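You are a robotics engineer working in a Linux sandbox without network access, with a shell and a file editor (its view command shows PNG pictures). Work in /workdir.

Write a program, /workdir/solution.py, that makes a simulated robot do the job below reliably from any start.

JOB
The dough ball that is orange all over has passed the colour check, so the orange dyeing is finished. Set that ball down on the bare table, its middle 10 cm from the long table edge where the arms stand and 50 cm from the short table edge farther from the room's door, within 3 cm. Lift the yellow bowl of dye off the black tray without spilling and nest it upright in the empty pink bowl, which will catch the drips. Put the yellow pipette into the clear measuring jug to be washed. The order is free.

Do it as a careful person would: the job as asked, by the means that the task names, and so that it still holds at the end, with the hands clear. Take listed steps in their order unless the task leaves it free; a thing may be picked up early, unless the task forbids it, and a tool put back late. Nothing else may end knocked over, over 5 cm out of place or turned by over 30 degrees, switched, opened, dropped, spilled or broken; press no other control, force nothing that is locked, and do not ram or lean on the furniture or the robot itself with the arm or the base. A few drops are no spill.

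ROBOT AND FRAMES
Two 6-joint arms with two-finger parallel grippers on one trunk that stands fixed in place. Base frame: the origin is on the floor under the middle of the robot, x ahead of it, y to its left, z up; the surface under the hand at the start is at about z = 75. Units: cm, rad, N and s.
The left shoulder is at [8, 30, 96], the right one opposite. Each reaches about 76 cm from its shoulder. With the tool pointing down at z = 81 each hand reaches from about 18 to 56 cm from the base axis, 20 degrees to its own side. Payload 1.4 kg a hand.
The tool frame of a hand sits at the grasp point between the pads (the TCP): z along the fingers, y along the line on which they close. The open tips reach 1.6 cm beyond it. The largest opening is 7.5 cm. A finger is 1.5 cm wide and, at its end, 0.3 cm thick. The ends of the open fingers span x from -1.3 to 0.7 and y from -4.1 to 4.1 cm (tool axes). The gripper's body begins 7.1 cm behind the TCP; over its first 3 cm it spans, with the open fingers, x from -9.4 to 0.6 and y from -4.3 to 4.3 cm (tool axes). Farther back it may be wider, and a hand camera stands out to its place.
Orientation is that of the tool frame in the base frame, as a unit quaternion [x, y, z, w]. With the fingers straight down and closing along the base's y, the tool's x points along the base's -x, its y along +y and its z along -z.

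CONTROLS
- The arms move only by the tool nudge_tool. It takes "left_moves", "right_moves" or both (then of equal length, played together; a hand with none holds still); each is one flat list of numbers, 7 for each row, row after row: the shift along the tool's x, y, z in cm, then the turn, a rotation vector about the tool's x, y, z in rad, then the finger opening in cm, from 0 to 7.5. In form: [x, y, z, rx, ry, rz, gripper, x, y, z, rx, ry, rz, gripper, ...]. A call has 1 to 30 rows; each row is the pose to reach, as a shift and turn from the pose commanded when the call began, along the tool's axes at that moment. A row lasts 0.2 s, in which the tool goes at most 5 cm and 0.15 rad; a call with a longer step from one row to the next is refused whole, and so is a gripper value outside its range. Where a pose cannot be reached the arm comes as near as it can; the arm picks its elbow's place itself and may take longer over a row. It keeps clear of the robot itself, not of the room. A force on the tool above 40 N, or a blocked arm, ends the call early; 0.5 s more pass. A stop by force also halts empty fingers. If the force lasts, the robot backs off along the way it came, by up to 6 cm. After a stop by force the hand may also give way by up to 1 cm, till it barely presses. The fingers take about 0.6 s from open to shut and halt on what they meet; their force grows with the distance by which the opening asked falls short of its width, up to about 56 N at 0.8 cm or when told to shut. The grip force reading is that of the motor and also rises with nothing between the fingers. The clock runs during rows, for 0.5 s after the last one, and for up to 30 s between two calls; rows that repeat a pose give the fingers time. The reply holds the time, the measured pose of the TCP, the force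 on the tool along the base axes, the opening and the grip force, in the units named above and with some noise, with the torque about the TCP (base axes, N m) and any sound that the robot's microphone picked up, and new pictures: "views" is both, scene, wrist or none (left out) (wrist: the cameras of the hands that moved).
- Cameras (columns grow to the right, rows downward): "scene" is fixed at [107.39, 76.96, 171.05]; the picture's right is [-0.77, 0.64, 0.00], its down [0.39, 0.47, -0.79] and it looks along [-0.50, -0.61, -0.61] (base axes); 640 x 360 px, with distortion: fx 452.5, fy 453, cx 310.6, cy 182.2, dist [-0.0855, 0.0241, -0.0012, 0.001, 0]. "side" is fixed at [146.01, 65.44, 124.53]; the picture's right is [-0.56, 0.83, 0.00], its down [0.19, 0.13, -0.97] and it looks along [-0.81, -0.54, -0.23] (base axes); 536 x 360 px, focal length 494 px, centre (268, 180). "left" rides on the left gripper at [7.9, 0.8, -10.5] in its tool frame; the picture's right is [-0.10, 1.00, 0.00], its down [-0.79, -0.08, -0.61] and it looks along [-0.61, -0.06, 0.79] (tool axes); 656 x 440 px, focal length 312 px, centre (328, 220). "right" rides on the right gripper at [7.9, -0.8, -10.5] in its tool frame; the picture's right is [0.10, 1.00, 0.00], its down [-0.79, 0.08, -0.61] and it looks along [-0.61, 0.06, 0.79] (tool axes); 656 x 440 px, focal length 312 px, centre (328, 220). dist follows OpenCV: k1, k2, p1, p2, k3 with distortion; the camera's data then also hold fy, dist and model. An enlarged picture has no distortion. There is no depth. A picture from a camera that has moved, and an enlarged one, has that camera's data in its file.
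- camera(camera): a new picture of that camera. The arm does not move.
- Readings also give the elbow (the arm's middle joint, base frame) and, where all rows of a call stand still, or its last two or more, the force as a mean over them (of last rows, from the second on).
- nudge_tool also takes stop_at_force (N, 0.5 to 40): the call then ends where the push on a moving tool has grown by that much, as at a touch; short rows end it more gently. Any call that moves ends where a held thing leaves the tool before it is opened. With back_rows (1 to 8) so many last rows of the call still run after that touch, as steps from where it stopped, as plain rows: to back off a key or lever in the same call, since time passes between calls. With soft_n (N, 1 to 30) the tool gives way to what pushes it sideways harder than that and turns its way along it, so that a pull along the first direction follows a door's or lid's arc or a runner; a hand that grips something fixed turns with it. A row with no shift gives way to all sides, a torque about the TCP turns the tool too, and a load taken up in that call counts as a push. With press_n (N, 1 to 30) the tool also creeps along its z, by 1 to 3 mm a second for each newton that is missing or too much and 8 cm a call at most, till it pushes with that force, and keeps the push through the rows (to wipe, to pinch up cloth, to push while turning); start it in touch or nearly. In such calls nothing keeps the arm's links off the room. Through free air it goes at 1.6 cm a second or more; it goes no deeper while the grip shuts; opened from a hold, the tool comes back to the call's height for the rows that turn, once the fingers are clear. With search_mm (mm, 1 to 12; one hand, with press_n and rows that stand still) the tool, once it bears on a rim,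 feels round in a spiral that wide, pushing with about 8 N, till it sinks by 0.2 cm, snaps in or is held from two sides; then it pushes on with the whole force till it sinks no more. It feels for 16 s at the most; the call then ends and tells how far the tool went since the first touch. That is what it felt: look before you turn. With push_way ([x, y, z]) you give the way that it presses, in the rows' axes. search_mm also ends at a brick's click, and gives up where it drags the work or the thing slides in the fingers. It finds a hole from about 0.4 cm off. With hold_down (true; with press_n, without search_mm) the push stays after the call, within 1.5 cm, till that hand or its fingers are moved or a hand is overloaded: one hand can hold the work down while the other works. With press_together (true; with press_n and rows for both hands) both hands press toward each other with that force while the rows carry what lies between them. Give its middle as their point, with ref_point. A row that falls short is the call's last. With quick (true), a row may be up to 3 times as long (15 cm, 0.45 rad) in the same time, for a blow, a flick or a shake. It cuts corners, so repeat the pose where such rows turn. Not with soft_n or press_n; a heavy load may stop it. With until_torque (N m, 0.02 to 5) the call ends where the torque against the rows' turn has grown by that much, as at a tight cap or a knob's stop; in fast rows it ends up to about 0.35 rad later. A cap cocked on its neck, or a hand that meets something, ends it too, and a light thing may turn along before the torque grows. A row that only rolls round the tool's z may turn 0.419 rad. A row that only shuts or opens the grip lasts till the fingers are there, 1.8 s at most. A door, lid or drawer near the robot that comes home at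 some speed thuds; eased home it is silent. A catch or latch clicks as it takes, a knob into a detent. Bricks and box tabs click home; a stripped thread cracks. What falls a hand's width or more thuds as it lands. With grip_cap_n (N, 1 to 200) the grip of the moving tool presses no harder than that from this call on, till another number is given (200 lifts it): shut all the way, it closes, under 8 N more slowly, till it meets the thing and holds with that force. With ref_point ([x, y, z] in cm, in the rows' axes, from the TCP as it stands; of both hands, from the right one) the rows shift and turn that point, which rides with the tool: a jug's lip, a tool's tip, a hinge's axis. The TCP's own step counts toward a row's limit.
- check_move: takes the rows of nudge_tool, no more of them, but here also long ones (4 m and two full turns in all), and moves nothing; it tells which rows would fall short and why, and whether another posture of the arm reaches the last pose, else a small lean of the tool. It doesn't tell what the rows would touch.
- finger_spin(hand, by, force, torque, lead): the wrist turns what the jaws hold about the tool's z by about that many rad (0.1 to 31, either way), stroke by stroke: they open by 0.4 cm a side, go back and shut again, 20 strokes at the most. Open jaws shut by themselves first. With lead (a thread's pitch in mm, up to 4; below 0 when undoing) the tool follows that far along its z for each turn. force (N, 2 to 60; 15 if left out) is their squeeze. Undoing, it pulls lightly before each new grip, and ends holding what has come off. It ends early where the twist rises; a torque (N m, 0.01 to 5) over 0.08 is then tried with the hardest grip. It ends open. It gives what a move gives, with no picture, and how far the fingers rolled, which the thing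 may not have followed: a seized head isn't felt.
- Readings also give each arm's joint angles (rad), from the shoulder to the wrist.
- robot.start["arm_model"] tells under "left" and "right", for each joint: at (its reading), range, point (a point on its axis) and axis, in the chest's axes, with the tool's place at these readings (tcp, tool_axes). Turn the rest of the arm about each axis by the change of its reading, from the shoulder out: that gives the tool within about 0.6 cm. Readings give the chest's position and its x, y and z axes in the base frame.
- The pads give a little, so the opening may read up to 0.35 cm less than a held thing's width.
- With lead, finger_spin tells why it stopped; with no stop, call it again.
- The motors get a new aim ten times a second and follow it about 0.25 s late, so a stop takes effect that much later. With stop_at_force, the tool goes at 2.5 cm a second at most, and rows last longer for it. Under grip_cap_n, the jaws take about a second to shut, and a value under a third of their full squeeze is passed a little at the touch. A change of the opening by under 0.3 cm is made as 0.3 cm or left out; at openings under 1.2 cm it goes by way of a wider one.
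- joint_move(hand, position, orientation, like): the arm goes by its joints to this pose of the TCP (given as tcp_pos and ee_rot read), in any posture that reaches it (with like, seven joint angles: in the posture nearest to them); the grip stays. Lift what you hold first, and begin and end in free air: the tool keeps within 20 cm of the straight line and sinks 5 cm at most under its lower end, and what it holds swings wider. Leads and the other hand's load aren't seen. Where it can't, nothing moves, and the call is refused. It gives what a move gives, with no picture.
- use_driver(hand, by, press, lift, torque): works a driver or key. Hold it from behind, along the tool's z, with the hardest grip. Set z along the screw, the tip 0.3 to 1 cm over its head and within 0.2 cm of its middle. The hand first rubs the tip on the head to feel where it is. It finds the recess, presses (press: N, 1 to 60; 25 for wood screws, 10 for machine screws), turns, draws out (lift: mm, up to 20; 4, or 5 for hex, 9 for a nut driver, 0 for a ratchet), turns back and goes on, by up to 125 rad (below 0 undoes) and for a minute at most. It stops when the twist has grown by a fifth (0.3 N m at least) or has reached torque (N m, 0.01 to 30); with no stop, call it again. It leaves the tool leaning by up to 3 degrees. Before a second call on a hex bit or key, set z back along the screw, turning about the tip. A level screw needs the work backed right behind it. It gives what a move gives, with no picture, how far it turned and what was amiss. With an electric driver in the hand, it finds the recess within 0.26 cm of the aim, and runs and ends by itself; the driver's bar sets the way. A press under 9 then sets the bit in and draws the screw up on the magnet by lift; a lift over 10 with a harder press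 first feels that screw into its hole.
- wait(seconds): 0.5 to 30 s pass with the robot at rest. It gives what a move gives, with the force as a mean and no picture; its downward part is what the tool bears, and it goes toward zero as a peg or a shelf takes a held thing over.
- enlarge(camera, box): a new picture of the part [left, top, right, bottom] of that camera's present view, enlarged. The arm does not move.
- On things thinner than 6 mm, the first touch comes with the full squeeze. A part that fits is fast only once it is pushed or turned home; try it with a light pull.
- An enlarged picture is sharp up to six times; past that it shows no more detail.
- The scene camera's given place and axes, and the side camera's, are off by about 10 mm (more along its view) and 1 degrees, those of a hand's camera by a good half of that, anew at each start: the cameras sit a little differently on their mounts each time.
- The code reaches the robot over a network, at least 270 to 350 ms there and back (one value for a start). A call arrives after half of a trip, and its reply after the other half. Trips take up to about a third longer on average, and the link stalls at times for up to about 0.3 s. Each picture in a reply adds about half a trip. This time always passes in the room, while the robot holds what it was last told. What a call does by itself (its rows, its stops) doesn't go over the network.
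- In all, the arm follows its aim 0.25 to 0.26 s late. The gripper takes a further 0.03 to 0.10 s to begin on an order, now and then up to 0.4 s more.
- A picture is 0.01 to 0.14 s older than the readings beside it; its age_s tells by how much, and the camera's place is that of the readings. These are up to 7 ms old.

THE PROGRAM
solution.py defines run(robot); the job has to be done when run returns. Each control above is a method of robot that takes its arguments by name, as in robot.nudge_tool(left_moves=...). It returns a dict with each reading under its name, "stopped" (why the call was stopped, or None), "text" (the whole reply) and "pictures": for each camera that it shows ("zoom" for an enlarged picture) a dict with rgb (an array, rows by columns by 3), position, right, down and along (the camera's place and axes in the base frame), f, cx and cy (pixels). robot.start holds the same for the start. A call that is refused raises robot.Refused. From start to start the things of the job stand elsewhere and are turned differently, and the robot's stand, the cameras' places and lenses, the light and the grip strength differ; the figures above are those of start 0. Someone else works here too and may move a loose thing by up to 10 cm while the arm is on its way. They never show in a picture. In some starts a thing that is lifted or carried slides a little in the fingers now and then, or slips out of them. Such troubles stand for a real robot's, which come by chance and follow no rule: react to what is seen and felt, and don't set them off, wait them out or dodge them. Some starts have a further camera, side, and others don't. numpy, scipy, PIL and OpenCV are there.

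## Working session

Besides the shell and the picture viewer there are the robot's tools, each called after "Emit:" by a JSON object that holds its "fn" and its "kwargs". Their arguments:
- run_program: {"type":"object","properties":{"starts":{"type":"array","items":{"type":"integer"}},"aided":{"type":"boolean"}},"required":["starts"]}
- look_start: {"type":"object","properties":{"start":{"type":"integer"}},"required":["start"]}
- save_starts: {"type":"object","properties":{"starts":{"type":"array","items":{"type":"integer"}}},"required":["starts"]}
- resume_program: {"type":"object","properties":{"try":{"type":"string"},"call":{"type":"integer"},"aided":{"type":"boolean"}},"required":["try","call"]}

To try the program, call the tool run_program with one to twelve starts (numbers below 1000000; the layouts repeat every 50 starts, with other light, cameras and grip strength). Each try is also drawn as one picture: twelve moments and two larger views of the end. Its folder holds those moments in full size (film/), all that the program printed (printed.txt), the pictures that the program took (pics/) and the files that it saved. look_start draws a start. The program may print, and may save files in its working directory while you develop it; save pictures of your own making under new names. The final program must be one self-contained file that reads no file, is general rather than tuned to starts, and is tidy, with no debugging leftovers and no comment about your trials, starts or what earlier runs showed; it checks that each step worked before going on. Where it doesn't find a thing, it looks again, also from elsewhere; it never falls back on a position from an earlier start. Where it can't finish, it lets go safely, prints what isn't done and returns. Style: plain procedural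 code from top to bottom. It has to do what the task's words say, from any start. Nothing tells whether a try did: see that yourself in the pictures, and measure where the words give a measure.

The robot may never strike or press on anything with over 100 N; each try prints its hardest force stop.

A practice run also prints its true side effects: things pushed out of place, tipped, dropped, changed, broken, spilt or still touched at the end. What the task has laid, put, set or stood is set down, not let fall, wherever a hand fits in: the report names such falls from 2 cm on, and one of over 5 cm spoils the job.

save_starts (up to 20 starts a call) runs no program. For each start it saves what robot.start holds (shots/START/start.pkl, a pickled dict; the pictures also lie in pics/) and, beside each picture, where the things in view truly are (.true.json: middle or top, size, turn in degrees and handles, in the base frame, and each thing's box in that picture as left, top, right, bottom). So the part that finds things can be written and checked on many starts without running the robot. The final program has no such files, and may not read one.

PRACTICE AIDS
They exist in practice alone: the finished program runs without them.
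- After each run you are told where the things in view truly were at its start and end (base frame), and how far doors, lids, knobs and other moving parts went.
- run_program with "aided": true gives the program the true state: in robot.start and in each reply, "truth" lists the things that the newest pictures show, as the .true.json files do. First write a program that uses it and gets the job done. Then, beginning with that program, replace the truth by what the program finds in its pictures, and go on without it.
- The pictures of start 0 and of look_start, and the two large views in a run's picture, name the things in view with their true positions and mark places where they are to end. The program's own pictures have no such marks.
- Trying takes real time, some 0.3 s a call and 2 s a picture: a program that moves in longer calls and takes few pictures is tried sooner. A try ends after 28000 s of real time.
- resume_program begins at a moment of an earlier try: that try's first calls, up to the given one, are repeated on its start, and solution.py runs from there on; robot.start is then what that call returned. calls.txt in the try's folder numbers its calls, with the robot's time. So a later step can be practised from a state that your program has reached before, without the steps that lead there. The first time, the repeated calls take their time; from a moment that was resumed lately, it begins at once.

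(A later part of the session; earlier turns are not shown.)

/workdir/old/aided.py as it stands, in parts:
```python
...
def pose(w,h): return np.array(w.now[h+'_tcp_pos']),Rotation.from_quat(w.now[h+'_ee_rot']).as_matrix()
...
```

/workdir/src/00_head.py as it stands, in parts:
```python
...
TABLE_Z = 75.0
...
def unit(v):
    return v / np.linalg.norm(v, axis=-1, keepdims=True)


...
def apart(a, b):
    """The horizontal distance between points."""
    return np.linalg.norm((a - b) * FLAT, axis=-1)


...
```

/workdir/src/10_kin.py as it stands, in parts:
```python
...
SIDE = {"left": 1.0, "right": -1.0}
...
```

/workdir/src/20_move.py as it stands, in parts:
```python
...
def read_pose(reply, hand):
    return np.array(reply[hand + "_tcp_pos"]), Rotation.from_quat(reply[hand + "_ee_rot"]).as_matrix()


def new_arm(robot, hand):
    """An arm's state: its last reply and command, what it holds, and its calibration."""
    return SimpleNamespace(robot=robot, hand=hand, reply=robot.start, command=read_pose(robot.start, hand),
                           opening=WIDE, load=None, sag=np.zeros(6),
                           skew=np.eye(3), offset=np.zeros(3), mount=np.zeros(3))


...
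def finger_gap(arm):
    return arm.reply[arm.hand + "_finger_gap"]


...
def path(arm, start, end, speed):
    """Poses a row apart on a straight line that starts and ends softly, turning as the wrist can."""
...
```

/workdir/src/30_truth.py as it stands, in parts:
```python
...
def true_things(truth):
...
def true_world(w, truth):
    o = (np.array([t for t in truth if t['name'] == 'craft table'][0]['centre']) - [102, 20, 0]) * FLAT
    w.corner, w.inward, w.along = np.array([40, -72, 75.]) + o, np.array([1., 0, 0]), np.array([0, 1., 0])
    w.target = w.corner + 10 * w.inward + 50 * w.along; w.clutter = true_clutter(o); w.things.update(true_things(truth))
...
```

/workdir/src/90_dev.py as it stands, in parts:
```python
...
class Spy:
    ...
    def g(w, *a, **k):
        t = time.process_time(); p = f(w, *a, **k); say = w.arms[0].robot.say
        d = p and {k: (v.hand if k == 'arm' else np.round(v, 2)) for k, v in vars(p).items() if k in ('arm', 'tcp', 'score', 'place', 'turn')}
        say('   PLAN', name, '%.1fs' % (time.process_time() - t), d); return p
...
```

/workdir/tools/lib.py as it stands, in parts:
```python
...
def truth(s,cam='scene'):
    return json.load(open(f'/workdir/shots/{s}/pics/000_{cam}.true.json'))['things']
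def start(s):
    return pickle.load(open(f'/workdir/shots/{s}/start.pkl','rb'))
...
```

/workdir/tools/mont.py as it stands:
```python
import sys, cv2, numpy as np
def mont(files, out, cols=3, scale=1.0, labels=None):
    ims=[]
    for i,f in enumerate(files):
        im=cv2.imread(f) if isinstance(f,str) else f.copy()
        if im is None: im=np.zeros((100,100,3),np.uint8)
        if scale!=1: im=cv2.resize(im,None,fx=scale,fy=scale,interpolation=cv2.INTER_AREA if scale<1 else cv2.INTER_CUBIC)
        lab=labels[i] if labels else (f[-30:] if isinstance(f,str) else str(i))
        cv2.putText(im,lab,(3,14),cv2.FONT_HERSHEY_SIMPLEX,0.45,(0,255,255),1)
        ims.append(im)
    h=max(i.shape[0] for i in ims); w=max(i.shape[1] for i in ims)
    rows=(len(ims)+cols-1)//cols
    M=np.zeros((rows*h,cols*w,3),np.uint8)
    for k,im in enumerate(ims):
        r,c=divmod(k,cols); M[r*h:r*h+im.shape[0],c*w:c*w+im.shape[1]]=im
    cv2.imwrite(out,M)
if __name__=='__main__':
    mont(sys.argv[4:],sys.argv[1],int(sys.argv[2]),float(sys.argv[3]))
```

View /workdir/out/m.png

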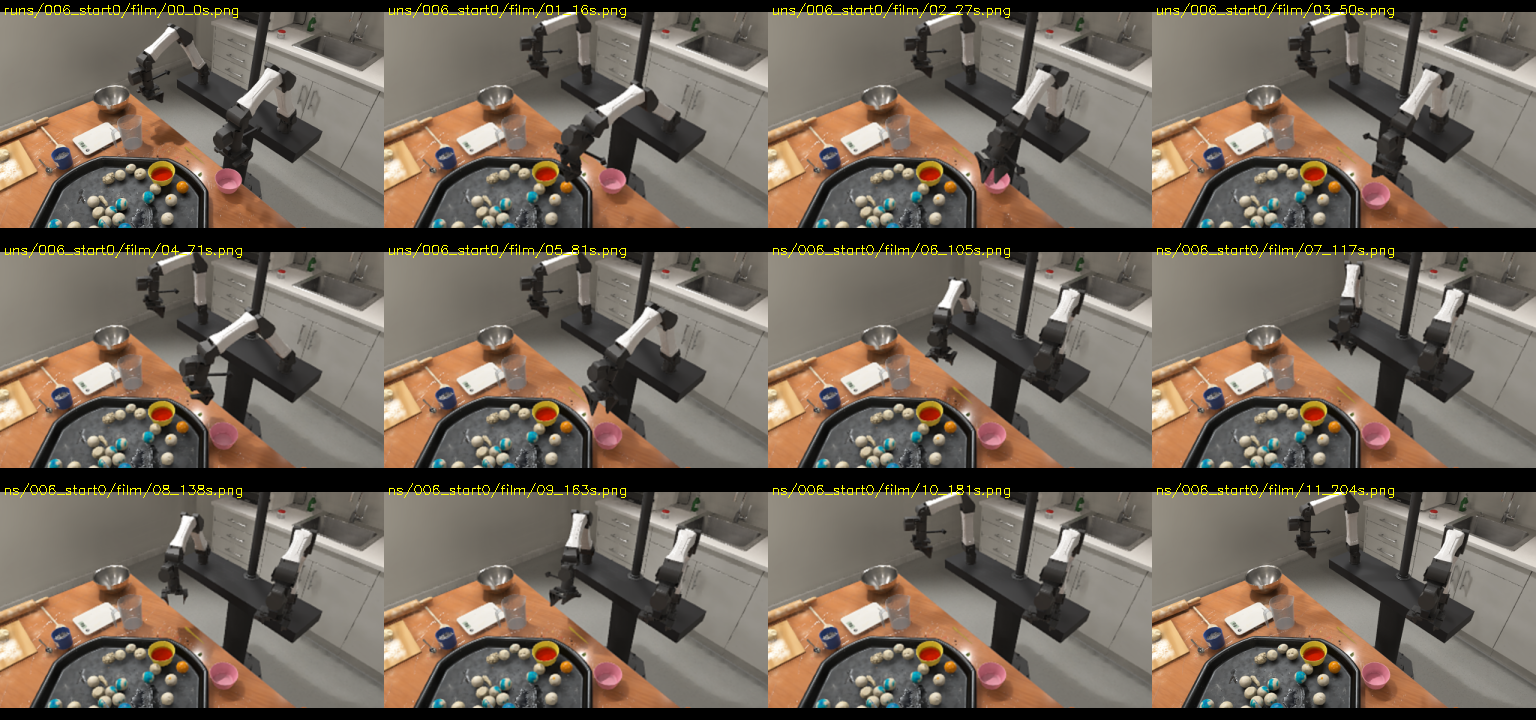

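```bash
cd /workdir; cat >> tools/lib.py <<'P'
def runpics(run):
    """[(reply, camera name, picture dict with rgb, file)] of a dev run"""
    log=pickle.load(open(f'/workdir/runs/{run}/log.pkl','rb')); files=[f for f in sorted(glob.glob(f'/workdir/runs/{run}/pics/*.png')) if '/000_' not in f]
    out=[]; k=0
    for r in log:
        for c,p in r['pictures'].items():
            f=files[k]; k+=1; assert f.endswith(c+'.png'),(f,c)
            out.append((r,c,dict(p,rgb=cv2.imread(f)[:,:,::-1].copy()),f))
    return out
P
python3 - <<'P'
import sys; sys.path.insert(0,'tools')
from lib import *
np.set_printoptions(precision=2,suppress=True,linewidth=200)
R=runpics('008_start2'); print(R[0][0].keys(), R[0][2].keys(), R[0][0]['text'])
# wood and floor colours per camera over the 40 starts
rows=[]
for s in range(40):
  for c in ('left','right'):
    p=start(s)['pictures'][c]; T=[t for t in truth(s) if t['name']=='craft table'][0]['centre']; o=np.array([T[0]-102,T[1]-20,0])
    im=cv2.GaussianBlur(p['rgb'],(0,0),1.5).astype(float)
    hsv=cv2.cvtColor(im.astype(np.float32)/255,cv2.COLOR_RGB2HSV)
    m=(hsv[...,0]>8)&(hsv[...,0]<35)&(hsv[...,1]>0.3)&(hsv[...,1]<0.8)&(hsv[...,2]>0.2)
    w=np.median(im[m],0); g=np.median(im[:25].reshape(-1,3),0)
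    noise=np.std((p['rgb'].astype(float)-im)[:25]); 
    rows.append([*w,*np.median(hsv[m],0),*(g/g[1]),noise])
rows=np.array(rows); print('R G B H S V floor noise'); print(rows.min(0)); print(np.median(rows,0)); print(rows.max(0))
P
```

```text
dict_keys(['stopped', 'text', 'taken', 'truth', 'n', 'chain', 'pictures']) dict_keys(['position', 'right', 'down', 'along', 'f', 'cx', 'cy', 'age_s', 'rgb']) taken
R G B H S V floor noise
[139.    87.    58.    21.14   0.51   0.55   0.99   1.     0.69   1.19]
[180.   117.    77.    23.53   0.58   0.71   1.09   1.     0.91   2.32]
[244.   169.   114.    25.93   0.65   0.96   1.53   1.     1.01   5.57]
```

```bash
cd /workdir; python3 - <<'P'
import sys; sys.path.insert(0,'tools')
from lib import *; from mont import mont
ims=[];lab=[]
for run in ('008_start5','008_start27','008_start30'):
    R=runpics(run)
    for r,c,p,f in R[:9]: ims.append(p['rgb'][::-1,::-1,::-1].copy()); lab.append(f[-32:])
mont(ims[:9]+ims[18:27],'out/m.png',4,0.6,lab[:9]+lab[18:27])
P
```

```text
(no output)
```

View /workdir/out/m.png

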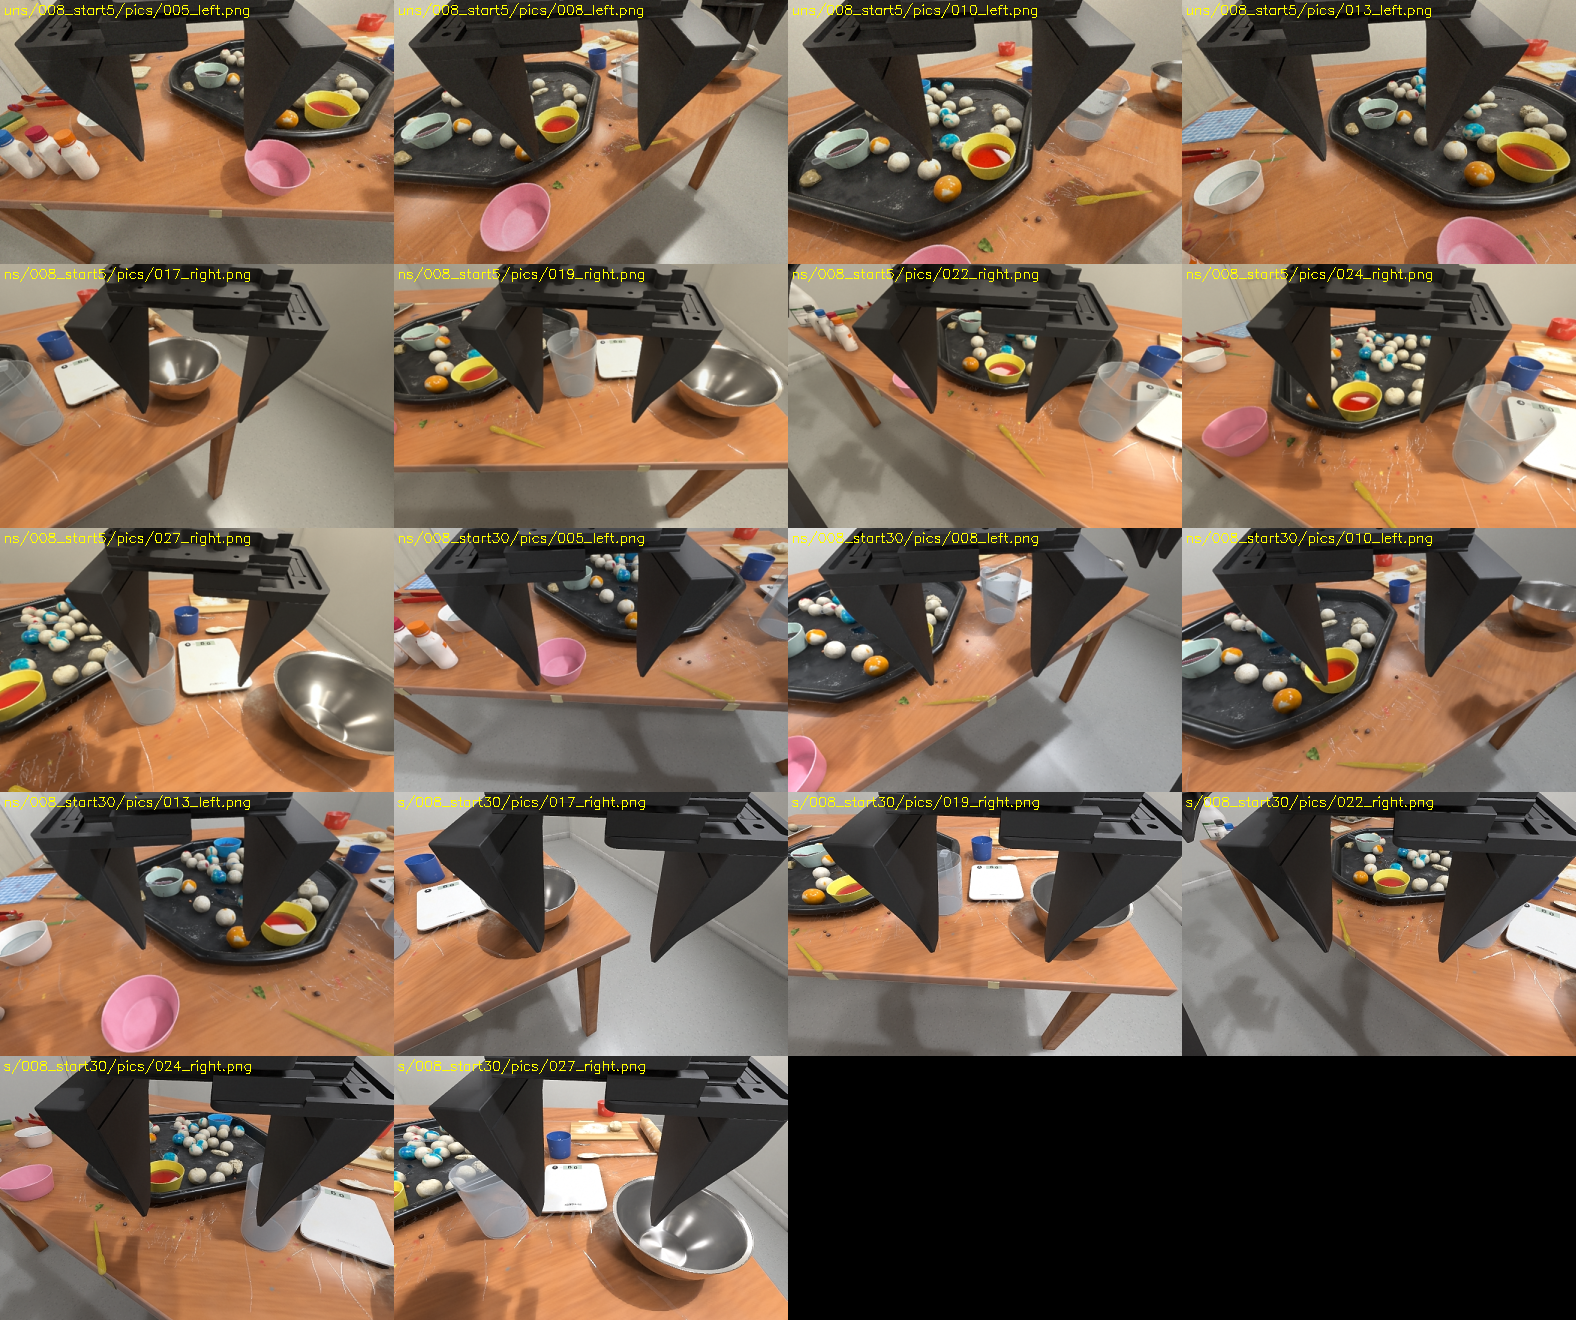

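```bash
cd /workdir; python3 - <<'P'
import sys; sys.path.insert(0,'tools')
from lib import *
np.set_printoptions(precision=2,suppress=True,linewidth=200)
for c in ('left','right'):
  rows=[]
  for s in range(40):
    st=start(s); p=st['pictures'][c]; P=np.array(st[c+'_tcp_pos']); R=Rot.from_quat(st[c+'_ee_rot']).as_matrix()
    rows.append([p['f'],p['cx'],p['cy'],*p['rgb'].shape[:2],*((p['position']-P)@R),*(np.array(p['along'])@R),*(np.array(p['right'])@R),'dist' in p])
  rows=np.array(rows,float); print(rows.min(0)); print(rows.mean(0)); print(rows.max(0))
print(start(5)['pictures']['left'].keys(), [ (round(start(s)['pictures']['left']['f']),round(start(s)['pictures']['right']['f'])) for s in range(12)])
print(np.array([np.r_[start(s)['left_tcp_pos'],start(s)['right_tcp_pos'],start(s)['chest position']] for s in range(40)]).std(0))
P
```

```text
[311.5  328.   220.   440.   656.     7.8    0.66 -10.58  -0.61  -0.06   0.79  -0.1    0.99  -0.     0.  ]
[311.5  328.   220.   440.   656.     7.89   0.76 -10.52  -0.61  -0.06   0.79  -0.1    1.    -0.     0.  ]
[311.5  328.   220.   440.   656.     8.02   0.89 -10.49  -0.61  -0.06   0.79  -0.1    1.     0.     0.  ]
[311.5  328.   220.   440.   656.     7.81  -0.9  -10.49  -0.61   0.06   0.79   0.09   0.99  -0.     0.  ]
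[311.5  328.   220.   440.   656.     7.92  -0.81 -10.47  -0.61   0.06   0.79   0.1    1.     0.     0.  ]
[311.5  328.   220.   440.   656.     8.09  -0.68 -10.41  -0.61   0.06   0.79   0.1    1.     0.     0.  ]
dict_keys(['position', 'right', 'down', 'along', 'f', 'cx', 'cy', 'age_s', 'rgb']) [(312, 312), (312, 312), (312, 312), (312, 312), (312, 312), (312, 312), (312, 312), (312, 312), (312, 312), (312, 312), (312, 312), (312, 312)]
[0.13 0.15 0.14 0.17 0.14 0.03 0.01 0.01 0.01]
```

```bash
cd /workdir; python3 - <<'P'
import sys; sys.path.insert(0,'tools')
from lib import *; from mont import mont
ims=[];lab=[]
for run in ('008_start5','008_start27','008_start30','008_start2','008_start9','008_start18'):
    R=runpics(run)
    for h in ('left','right'):
        V=[cv2.GaussianBlur(p['rgb'],(0,0),0.8).max(2) for r,c,p,f in R if c==h and r['chain'].startswith('survey')]
        M=np.max(V,0); ims.append(cv2.cvtColor(M,cv2.COLOR_GRAY2BGR)); lab.append(run+h)
mont(ims,'out/m.png',4,0.6,lab)
P
```

```text
(no output)
```

View /workdir/out/m.png

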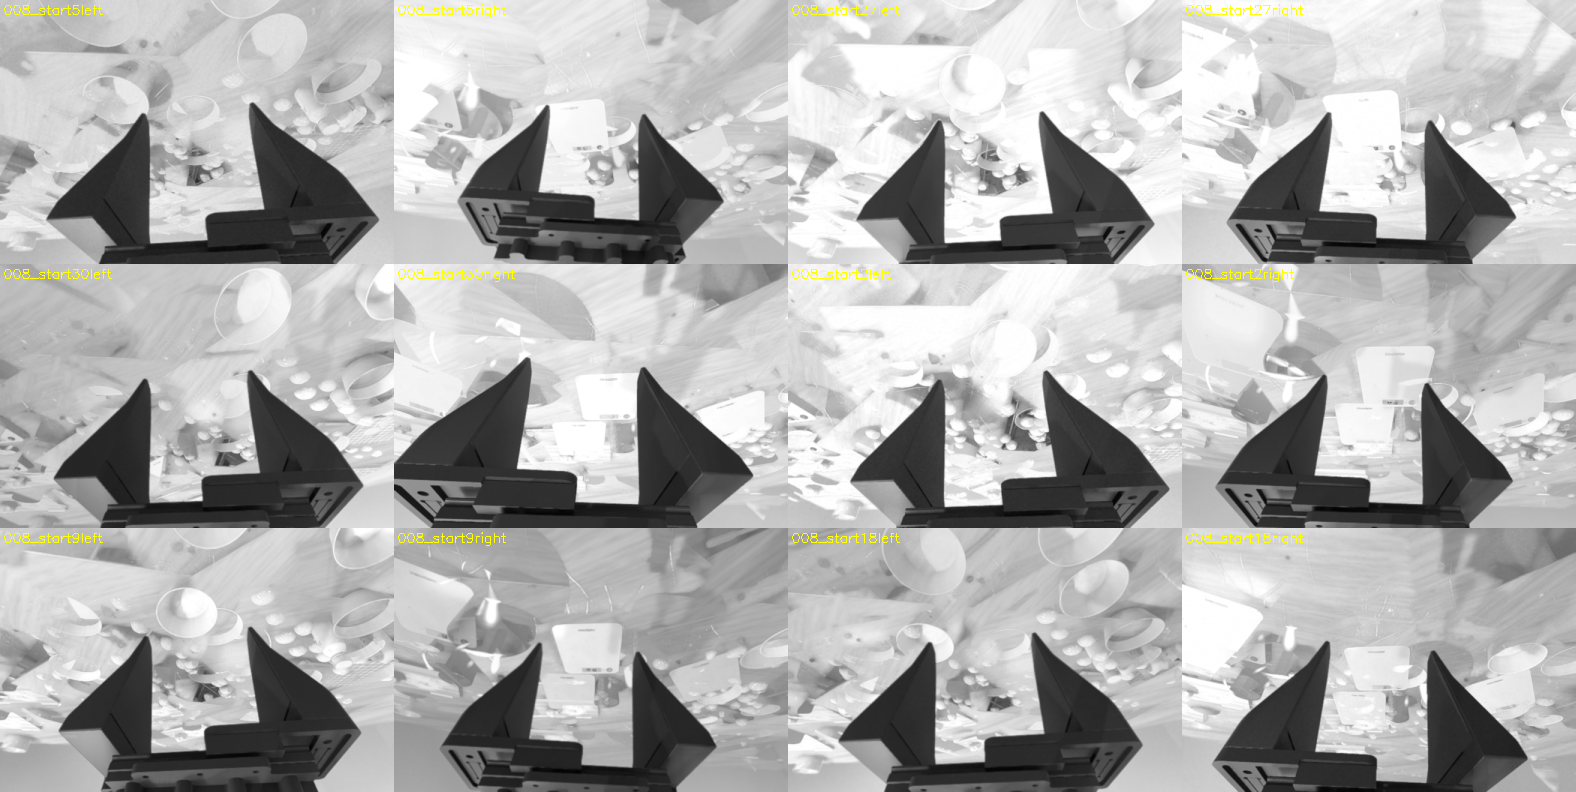

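```bash
cd /workdir; cat > src/30a.py <<'P'
# ---------------------------------------------------------------- the hand cameras

FINGERTIPS = np.array([[0.6, -3.9, 1.55], [0.6, 3.9, 1.55]])


def camera_of(picture):
    axes = np.column_stack([picture["right"], picture["down"], picture["along"]])
    return np.array(picture["position"], float), Rotation.from_matrix(axes).as_matrix()


def nominal_eye(arm):
    """The camera's place and axes in tool axes, as the robot gives them."""
    tcp, frame = read_pose(arm.robot.start, arm.hand)
    position, axes = camera_of(arm.robot.start["pictures"][arm.hand])
    return (position - tcp) @ frame, frame.T @ axes


def view_of(arm, picture):
    """A picture of this hand's camera, with the tool pose as read and the camera's calibrated pose."""
    (position, axes), (eye, eye_axes) = camera_of(picture), nominal_eye(arm)
    frame = axes @ eye_axes.T
    smooth = cv2.GaussianBlur(picture["rgb"].astype(np.float32) / 255, (0, 0), 0.8)
    view = SimpleNamespace(arm=arm, rgb=smooth, hsv=cv2.cvtColor(smooth, cv2.COLOR_RGB2HSV), f=picture["f"],
                           centre=np.array([picture["cx"], picture["cy"]]) - 0.5, gap=finger_gap(arm),
                           read=(position - frame @ eye, frame), eye=eye, eye_axes=eye_axes)
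    return aimed(view, arm.offset, arm.skew)


def aimed(view, offset, skew):
    view.tcp, view.frame = view.read[0] + offset, view.read[1] @ skew
    view.position = view.tcp + view.frame @ (view.eye + view.arm.mount)
    view.axes = view.frame @ view.eye_axes
    return view


def look(arm):
    return view_of(arm, arm.robot.camera(camera=arm.hand)["pictures"][arm.hand])


def project(view, points):
    local = (points - view.position) @ view.axes
    return view.centre + view.f * local[..., :2] / np.maximum(local[..., 2:], 1e-3)


def rays(view, pixels):
    flat = (pixels - view.centre) / view.f
    return unit(np.concatenate([flat, np.ones_like(flat[..., :1])], axis=-1) @ view.axes.T)


def on_plane(view, pixels, height):
    """Where the rays through these pixels come down to this height above the table."""
    along = rays(view, pixels)
    return view.position + along * (TABLE_Z + height - view.position[2]) / np.minimum(along[..., 2:], -1e-3)


def sample(view, image, points):
    """The image's values where these points show; NaN outside the picture."""
    pixels = project(view, points).astype(np.float32).reshape(-1, points.shape[-2], 2)
    values = cv2.remap(image.astype(np.float32), pixels, None, cv2.INTER_LINEAR, borderValue=np.nan)
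    return values.reshape(points.shape[:-1])


def plan_grid(step, height):
    """Points that cover the room before the robot, as a map with rows along x."""
    x, y = np.meshgrid(np.arange(28, 88, step), np.arange(-90, 62, step), indexing="ij")
    return np.stack([x, y, np.full(x.shape, TABLE_Z + height)], axis=-1)


def disc(radius):
    return cv2.getStructuringElement(cv2.MORPH_ELLIPSE, (2 * int(radius) + 1,) * 2)


def grown(mask, radius):
    return cv2.dilate(mask.astype(np.uint8), disc(radius)) > 0


def shrunk(mask, radius):
    return ~grown(~mask, radius)


def blobs(mask, least):
    """The mask's connected parts of at least this many pixels, the largest first."""
    _, labels, stats, _ = cv2.connectedComponentsWithStats(mask.astype(np.uint8))
    return [labels == i for i in np.argsort(-stats[:, cv2.CC_STAT_AREA]) if i and stats[i, cv2.CC_STAT_AREA] >= least]


def coloured(view, hues, saturations, least_value):
    hue, saturation, value = np.moveaxis(view.hsv, -1, 0)
    return (((hue - hues[0]) % 360 < hues[1] - hues[0]) & (saturation > saturations[0])
            & (saturation <= saturations[1]) & (value > least_value))


def wooden(view):
    return coloured(view, (8, 34), (0.3, 0.82), 0.12)


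def calibrate_mount(arm, views):
    """Find where the camera really sits, from the open fingers: they alone are dark in every view."""
    value = np.max([view.hsv[..., 2] for view in views], axis=0)
    fingers = blobs(grown(shrunk(value < 0.5 * np.median(value[:220]), 1), 1), 5000)
    if not fingers:
        return
    rows, columns = np.nonzero(np.any(fingers, axis=0))
    view, tips = views[0], []
    for half in (columns < view.centre[0], columns > view.centre[0]):
        top = half & (rows <= rows[half].min() + 2)
        tips.append([columns[top].mean(), rows[top].mean()])

    def miss(mount):
        local = (FINGERTIPS - view.eye - mount) @ view.eye_axes
        return (view.centre + view.f * local[:, :2] / local[:, 2:] - tips).ravel()

    fit = least_squares(miss, np.zeros(3))
    if np.abs(fit.fun).max() < 6 and np.linalg.norm(fit.x) < 3:
        arm.mount = fit.x


def table_marks(view):
    """The table's grain and scratches, seen as from above: their places, pixels and descriptors."""
    grid = plan_grid(0.1, 0.0)
    near = apart(grid, view.position) < 2.0 * (view.position[2] - TABLE_Z)
    wood = shrunk(grown(near & (sample(view, wooden(view), grid) > 0.5), 3), 8)
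    grey = np.log(np.nan_to_num(sample(view, view.rgb.mean(axis=-1), grid)) + 0.04)
    detail = np.clip(128 + 700 * (grey - cv2.GaussianBlur(grey, (0, 0), 7)), 0, 255).astype(np.uint8)
    marks, descriptors = cv2.SIFT_create(2500, contrastThreshold=0.03).detectAndCompute(detail, wood.astype(np.uint8))
    places = grid[0, 0] + 0.1 * np.array([(mark.pt[1], mark.pt[0], 0) for mark in marks]).reshape(-1, 3)
    return SimpleNamespace(view=view, places=places, pixels=project(view, places), descriptors=descriptors)


def common_marks(a, b):
    """The pixels at which two views show the same marks on the table."""
    if min(len(a.places), len(b.places)) < 12:
        return None
    pairs = [(best.queryIdx, best.trainIdx) for best, second in cv2.BFMatcher().knnMatch(a.descriptors, b.descriptors, k=2)
             if best.distance < 0.85 * second.distance and apart(a.places[best.queryIdx], b.places[best.trainIdx]) < 10]
    if len(pairs) < 12:
        return None
    i, j = np.transpose(pairs)
    agree = np.flatnonzero(cv2.findHomography(a.places[i, :2], b.places[j, :2], cv2.RANSAC, 0.15)[1])[:80]
    return (a.view, b.view, a.pixels[i[agree]], b.pixels[j[agree]]) if len(agree) >= 12 else None


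def calibrate_hands(arms, views):
    """Find how far each hand lies from its readings, so that all views agree on the table's top."""
    marks = [table_marks(aimed(view, view.arm.offset, view.arm.skew)) for view in views]
    links = list(filter(None, (common_marks(a, b) for k, a in enumerate(marks) for b in marks[:k])))
    spread = np.array([[0.5, 0.5, 1.0, 0.07, 0.07, 0.07]] * len(arms) + [[0.15, 0.15, 0.15, 0.006, 0.006, 0.006]] * len(views))

    def misses(x):
        errors = x.reshape(-1, 6) * spread
        for arm, error in zip(arms, errors):
            arm.offset, arm.skew = error[:3], Rotation.from_rotvec(error[3:]).as_matrix()
        for view, error in zip(views, errors[len(arms):]):
            aimed(view, view.arm.offset + error[:3], view.arm.skew @ Rotation.from_rotvec(error[3:]).as_matrix())
        seen = np.concatenate([np.zeros(0)] + [(project(b, on_plane(a, in_a, 0.0)) - in_b).ravel() for a, b, in_a, in_b in links])
        return np.concatenate([x, seen / (1 + (seen / 2) ** 2) ** 0.25])

    misses(least_squares(misses, np.zeros(spread.size), max_nfev=25).x)
    return links


P
cat > tools/dev.py <<'P'
import sys,time; sys.path.insert(0,'/workdir/tools')
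import lib, numpy as np, pickle, glob, os
from mont import mont
np.set_printoptions(precision=2,suppress=True,linewidth=220)
for f in ['00_head','10_kin','20_move']+sorted(os.path.basename(x)[:-3] for x in glob.glob('/workdir/src/30[a-z].py'))+['40_plan']: exec(compile(open(f'/workdir/src/{f}.py').read(),f,'exec'))
exec(open('/workdir/src/30_truth.py').read().split('SURVEY =')[0])
import re
def load(run):
    s=int(run.split('start')[1]); st=lib.start(s%50) if s%50<40 else lib.start(0); robot=SimpleNamespace(start=st)
    if os.path.exists(f'/workdir/runs/{run}/start.pkl'): robot.start=pickle.load(open(f'/workdir/runs/{run}/start.pkl','rb'))
    w=SimpleNamespace(arms=[new_arm(robot,h) for h in SIDE],things={},run=run); w.arm=dict(zip(SIDE,w.arms))
    w.pics=[x for x in lib.runpics(run) if x[1] in SIDE]
    gaps={}; g={'l':7.5,'r':7.5}
    for l in open(f'/workdir/runs/{run}/log.txt'):
        m=re.match(r'(\d+) \S+ ([lr]) .* gap (\S+)',l)
        if m: g[m[2]]=float(m[3])
        m=re.match(r'(\d+) \S+ camera ([lr])',l)
        if m: gaps[int(m[1])]=g[m[2]]
    for r,c,p,f in w.pics: r['gap']=gaps[r['n']]
    T=sum((lib.truth(s%50,c) for c in ('scene','left','right')),[]) if s%50<40 else None
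    w.true=SimpleNamespace(things={})
    if T: true_world(w.true,T)
    return w
def mkview(w,k):
    r,c,p,f=w.pics[k]; arm=w.arm[c]; arm.reply={c+'_finger_gap':r['gap']}; v=view_of(arm,p); v.name=f.split('/')[-3][4:]+'/'+f.split('/')[-1][:5]; v.chain=r['chain']; v.truth=true_things(r.get('truth',[])); v.all=r.get('truth',[]); return v
def calibrated(run,cache=True):
    w=load(run); w.views=[mkview(w,k) for k in range(len(w.pics)) if w.pics[k][0]['chain'].startswith('survey')]
    f=f'/workdir/runs/{run}/cal.pkl'
    if cache and os.path.exists(f):
        A,V=pickle.load(open(f,'rb'))
        for a,x in zip(w.arms,A): a.mount,a.offset,a.skew=x
        for v,x in zip(w.views,V): aimed(v,x[0]-v.read[0],v.read[1].T@x[1])
        return w
    for a in w.arms: calibrate_mount(a,[v for v in w.views if v.arm is a])
    w.links=calibrate_hands(w.arms,w.views)
    pickle.dump(([(a.mount,a.offset,a.skew) for a in w.arms],[(v.tcp,v.frame) for v in w.views]),open(f,'wb'))
    return w
def rv(R): return np.degrees(Rotation.from_matrix(R).as_rotvec())
def bgr(v): return np.ascontiguousarray((v.rgb[...,::-1]*255).astype(np.uint8))
def dots(im,px,col=(0,255,0),r=1):
    for p in np.reshape(px,(-1,2)):
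        if np.all(np.abs(p)<3000): cv2.circle(im,(int(round(p[0])),int(round(p[1]))),r,col,-1)
RUNS=[os.path.basename(x) for x in sorted(glob.glob('/workdir/runs/00[78]_*'))]
P
cat > tools/t_cal.py <<'P'
from dev import *
for run in (sys.argv[1:] or RUNS):
    t=time.time(); w=calibrated(run,False)
    print(run,'%.1fs'%(time.time()-t),'links',[len(l[2]) for l in w.links],'res %.2f'%np.median(np.abs(np.concatenate([(project(b,on_plane(a,p,0.))-q).ravel() for a,b,p,q in w.links]))))
    for a in w.arms:
        V=[v for v in w.views if v.arm is a]
        print('   ',a.hand[0],'mount',a.mount,'off',a.offset,'skew',rv(a.skew),'view dev',np.abs([rv(a.skew.T@v.read[1].T@v.frame) for v in V]).max(0),np.abs([v.tcp-v.read[0]-a.offset for v in V]).max(0),[sum(len(l[2]) for l in w.links if l[0] is v or l[1] is v) for v in V])
P
cd tools; python3 t_cal.py
```

```text
007_start0 4.0s links [17, 16, 24, 18, 15] res 0.27
    l mount [ 0.11 -0.44  0.23] off [0.  0.  0.5] skew [-0.69  2.    1.34] view dev [0.38 0.15 0.18] [0.13 0.21 0.09] [51, 41, 40, 18]
    r mount [-0.21 -0.3   0.18] off [ 0.   -0.    1.75] skew [-2.41  5.03  1.06] view dev [0.14 0.12 0.16] [0.   0.11 0.03] [0, 15, 15, 0, 0]
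007_start6 4.0s links [13, 20, 19, 16, 17, 14, 26, 16, 22, 13, 14, 18, 47, 20, 22, 17, 20] res 0.25
    l mount [ 0.4   0.04 -0.44] off [0.03 0.29 0.59] skew [-1.52  0.01  0.9 ] view dev [0.66 0.14 0.14] [0.1  0.08 0.1 ] [49, 32, 83, 33]
    r mount [ 0.75  0.3  -0.6 ] off [-0.03 -0.29  0.74] skew [ 2.17  2.88 -0.44] view dev [0.26 0.23 0.35] [0.15 0.33 0.22] [76, 102, 102, 112, 79]
008_start11 3.4s links [23, 16, 25, 20, 19, 16] res 0.32
    l mount [ 0.31 -0.47  0.43] off [0.   0.   0.17] skew [ 0.24  1.54 -0.27] view dev [0.35 0.12 0.39] [0.05 0.03 0.08] [39, 48, 41, 0]
    r mount [ 0.64  0.4  -0.54] off [ 0.   -0.    0.14] skew [-0.78 -2.98  3.12] view dev [0.15 0.18 0.1 ] [0.07 0.05 0.06] [36, 39, 19, 0, 16]
008_start18 3.5s links [12, 25, 13, 14, 23, 14, 19, 19, 36, 17, 30, 14, 21] res 0.23
    l mount [-0.11  0.17  0.22] off [-0.07  0.08  0.56] skew [-1.83 -3.11 -2.46] view dev [0.34 0.21 0.19] [0.1  0.2  0.12] [25, 25, 70, 27]
    r mount [ 0.28 -0.07  0.68] off [ 0.07 -0.08  0.67] skew [1.17 1.28 1.65] view dev [0.23 0.29 0.27] [0.09 0.22 0.12] [54, 72, 83, 76, 82]
008_start2 3.3s links [29, 31, 30, 23, 14, 23, 13, 23, 26, 18, 12] res 0.26
    l mount [-0.07 -0.49  0.46] off [-0.02  0.31  0.47] skew [0.57 1.54 3.98] view dev [0.45 0.11 0.24] [0.1  0.19 0.11] [60, 72, 61, 0]
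    r mount [0.25 0.28 0.15] off [ 0.02 -0.31  0.42] skew [-0.64  0.48 -0.86] view dev [0.29 0.27 0.27] [0.09 0.08 0.08] [63, 64, 60, 48, 56]
008_start25 3.1s links [14, 13, 28, 13, 52, 31, 25, 15, 39, 16, 25, 13, 28] res 0.26
    l mount [-0.08  0.37  0.86] off [0.   0.   0.51] skew [0.21 0.4  4.35] view dev [0.27 0.17 0.14] [0.05 0.07 0.05] [27, 55, 93, 65]
    r mount [0.25 0.49 0.09] off [ 0.   -0.    0.86] skew [0.3  2.08 2.72] view dev [0.34 0.2  0.25] [0.07 0.18 0.16] [47, 96, 77, 82, 82]
008_start27 3.6s links [57, 38, 44, 12, 18, 23, 15, 17, 13, 13] res 0.28
    l mount [ 0.46 -0.28  0.23] off [0.   0.   0.88] skew [0.45 2.58 3.06] view dev [0.41 0.14 0.45] [0.09 0.17 0.14] [107, 101, 82, 12]
    r mount [0.46 0.01 0.13] off [-0.   -0.    1.45] skew [3.06 3.75 4.52] view dev [0.38 0.25 0.37] [0.15 0.26 0.25] [31, 69, 40, 32, 26]
008_start30 3.4s links [14, 22, 31, 25, 18, 43, 12, 17, 35, 12, 28, 13, 30, 17, 27, 52, 27, 30, 14, 12] res 0.23
    l mount [-0.16 -0.02  0.34] off [0.03 0.66 0.75] skew [-1.42  3.99  0.33] view dev [0.57 0.2  0.4 ] [0.06 0.48 0.12] [61, 87, 158, 86]
    r mount [-1.56  0.47  0.74] off [-0.03 -0.66  0.78] skew [-0.36  0.27  1.31] view dev [0.52 0.14 0.23] [0.13 0.21 0.15] [75, 151, 149, 108, 83]
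008_start5 3.5s links [16, 41, 13, 29, 37, 21, 21, 19] res 0.24
    l mount [-0.41 -0.15  0.66] off [0.   0.   0.57] skew [-2.89 -2.31 -0.54] view dev [0.03 0.11 0.01] [0.04 0.   0.02] [0, 16, 16, 0]
    r mount [ 0.54 -0.38 -0.77] off [-0.    0.    0.93] skew [-1.04  1.46  5.49] view dev [0.42 0.17 0.23] [0.12 0.13 0.15] [75, 91, 79, 56, 61]
008_start9 3.5s links [21, 15, 35, 12, 18, 27, 17, 22, 17, 15] res 0.25
    l mount [-0.5  -0.21 -0.13] off [-0.33 -0.73 -0.16] skew [-0.15 -5.36 -4.63] view dev [0.1  0.65 0.15] [0.23 0.26 0.15] [36, 68, 67, 0]
    r mount [ 1.01 -0.01 -0.17] off [ 0.33  0.73 -0.01] skew [ 0.63 -1.85  0.42] view dev [0.14 0.24 0.26] [0.16 0.19 0.11] [18, 74, 49, 54, 32]
```

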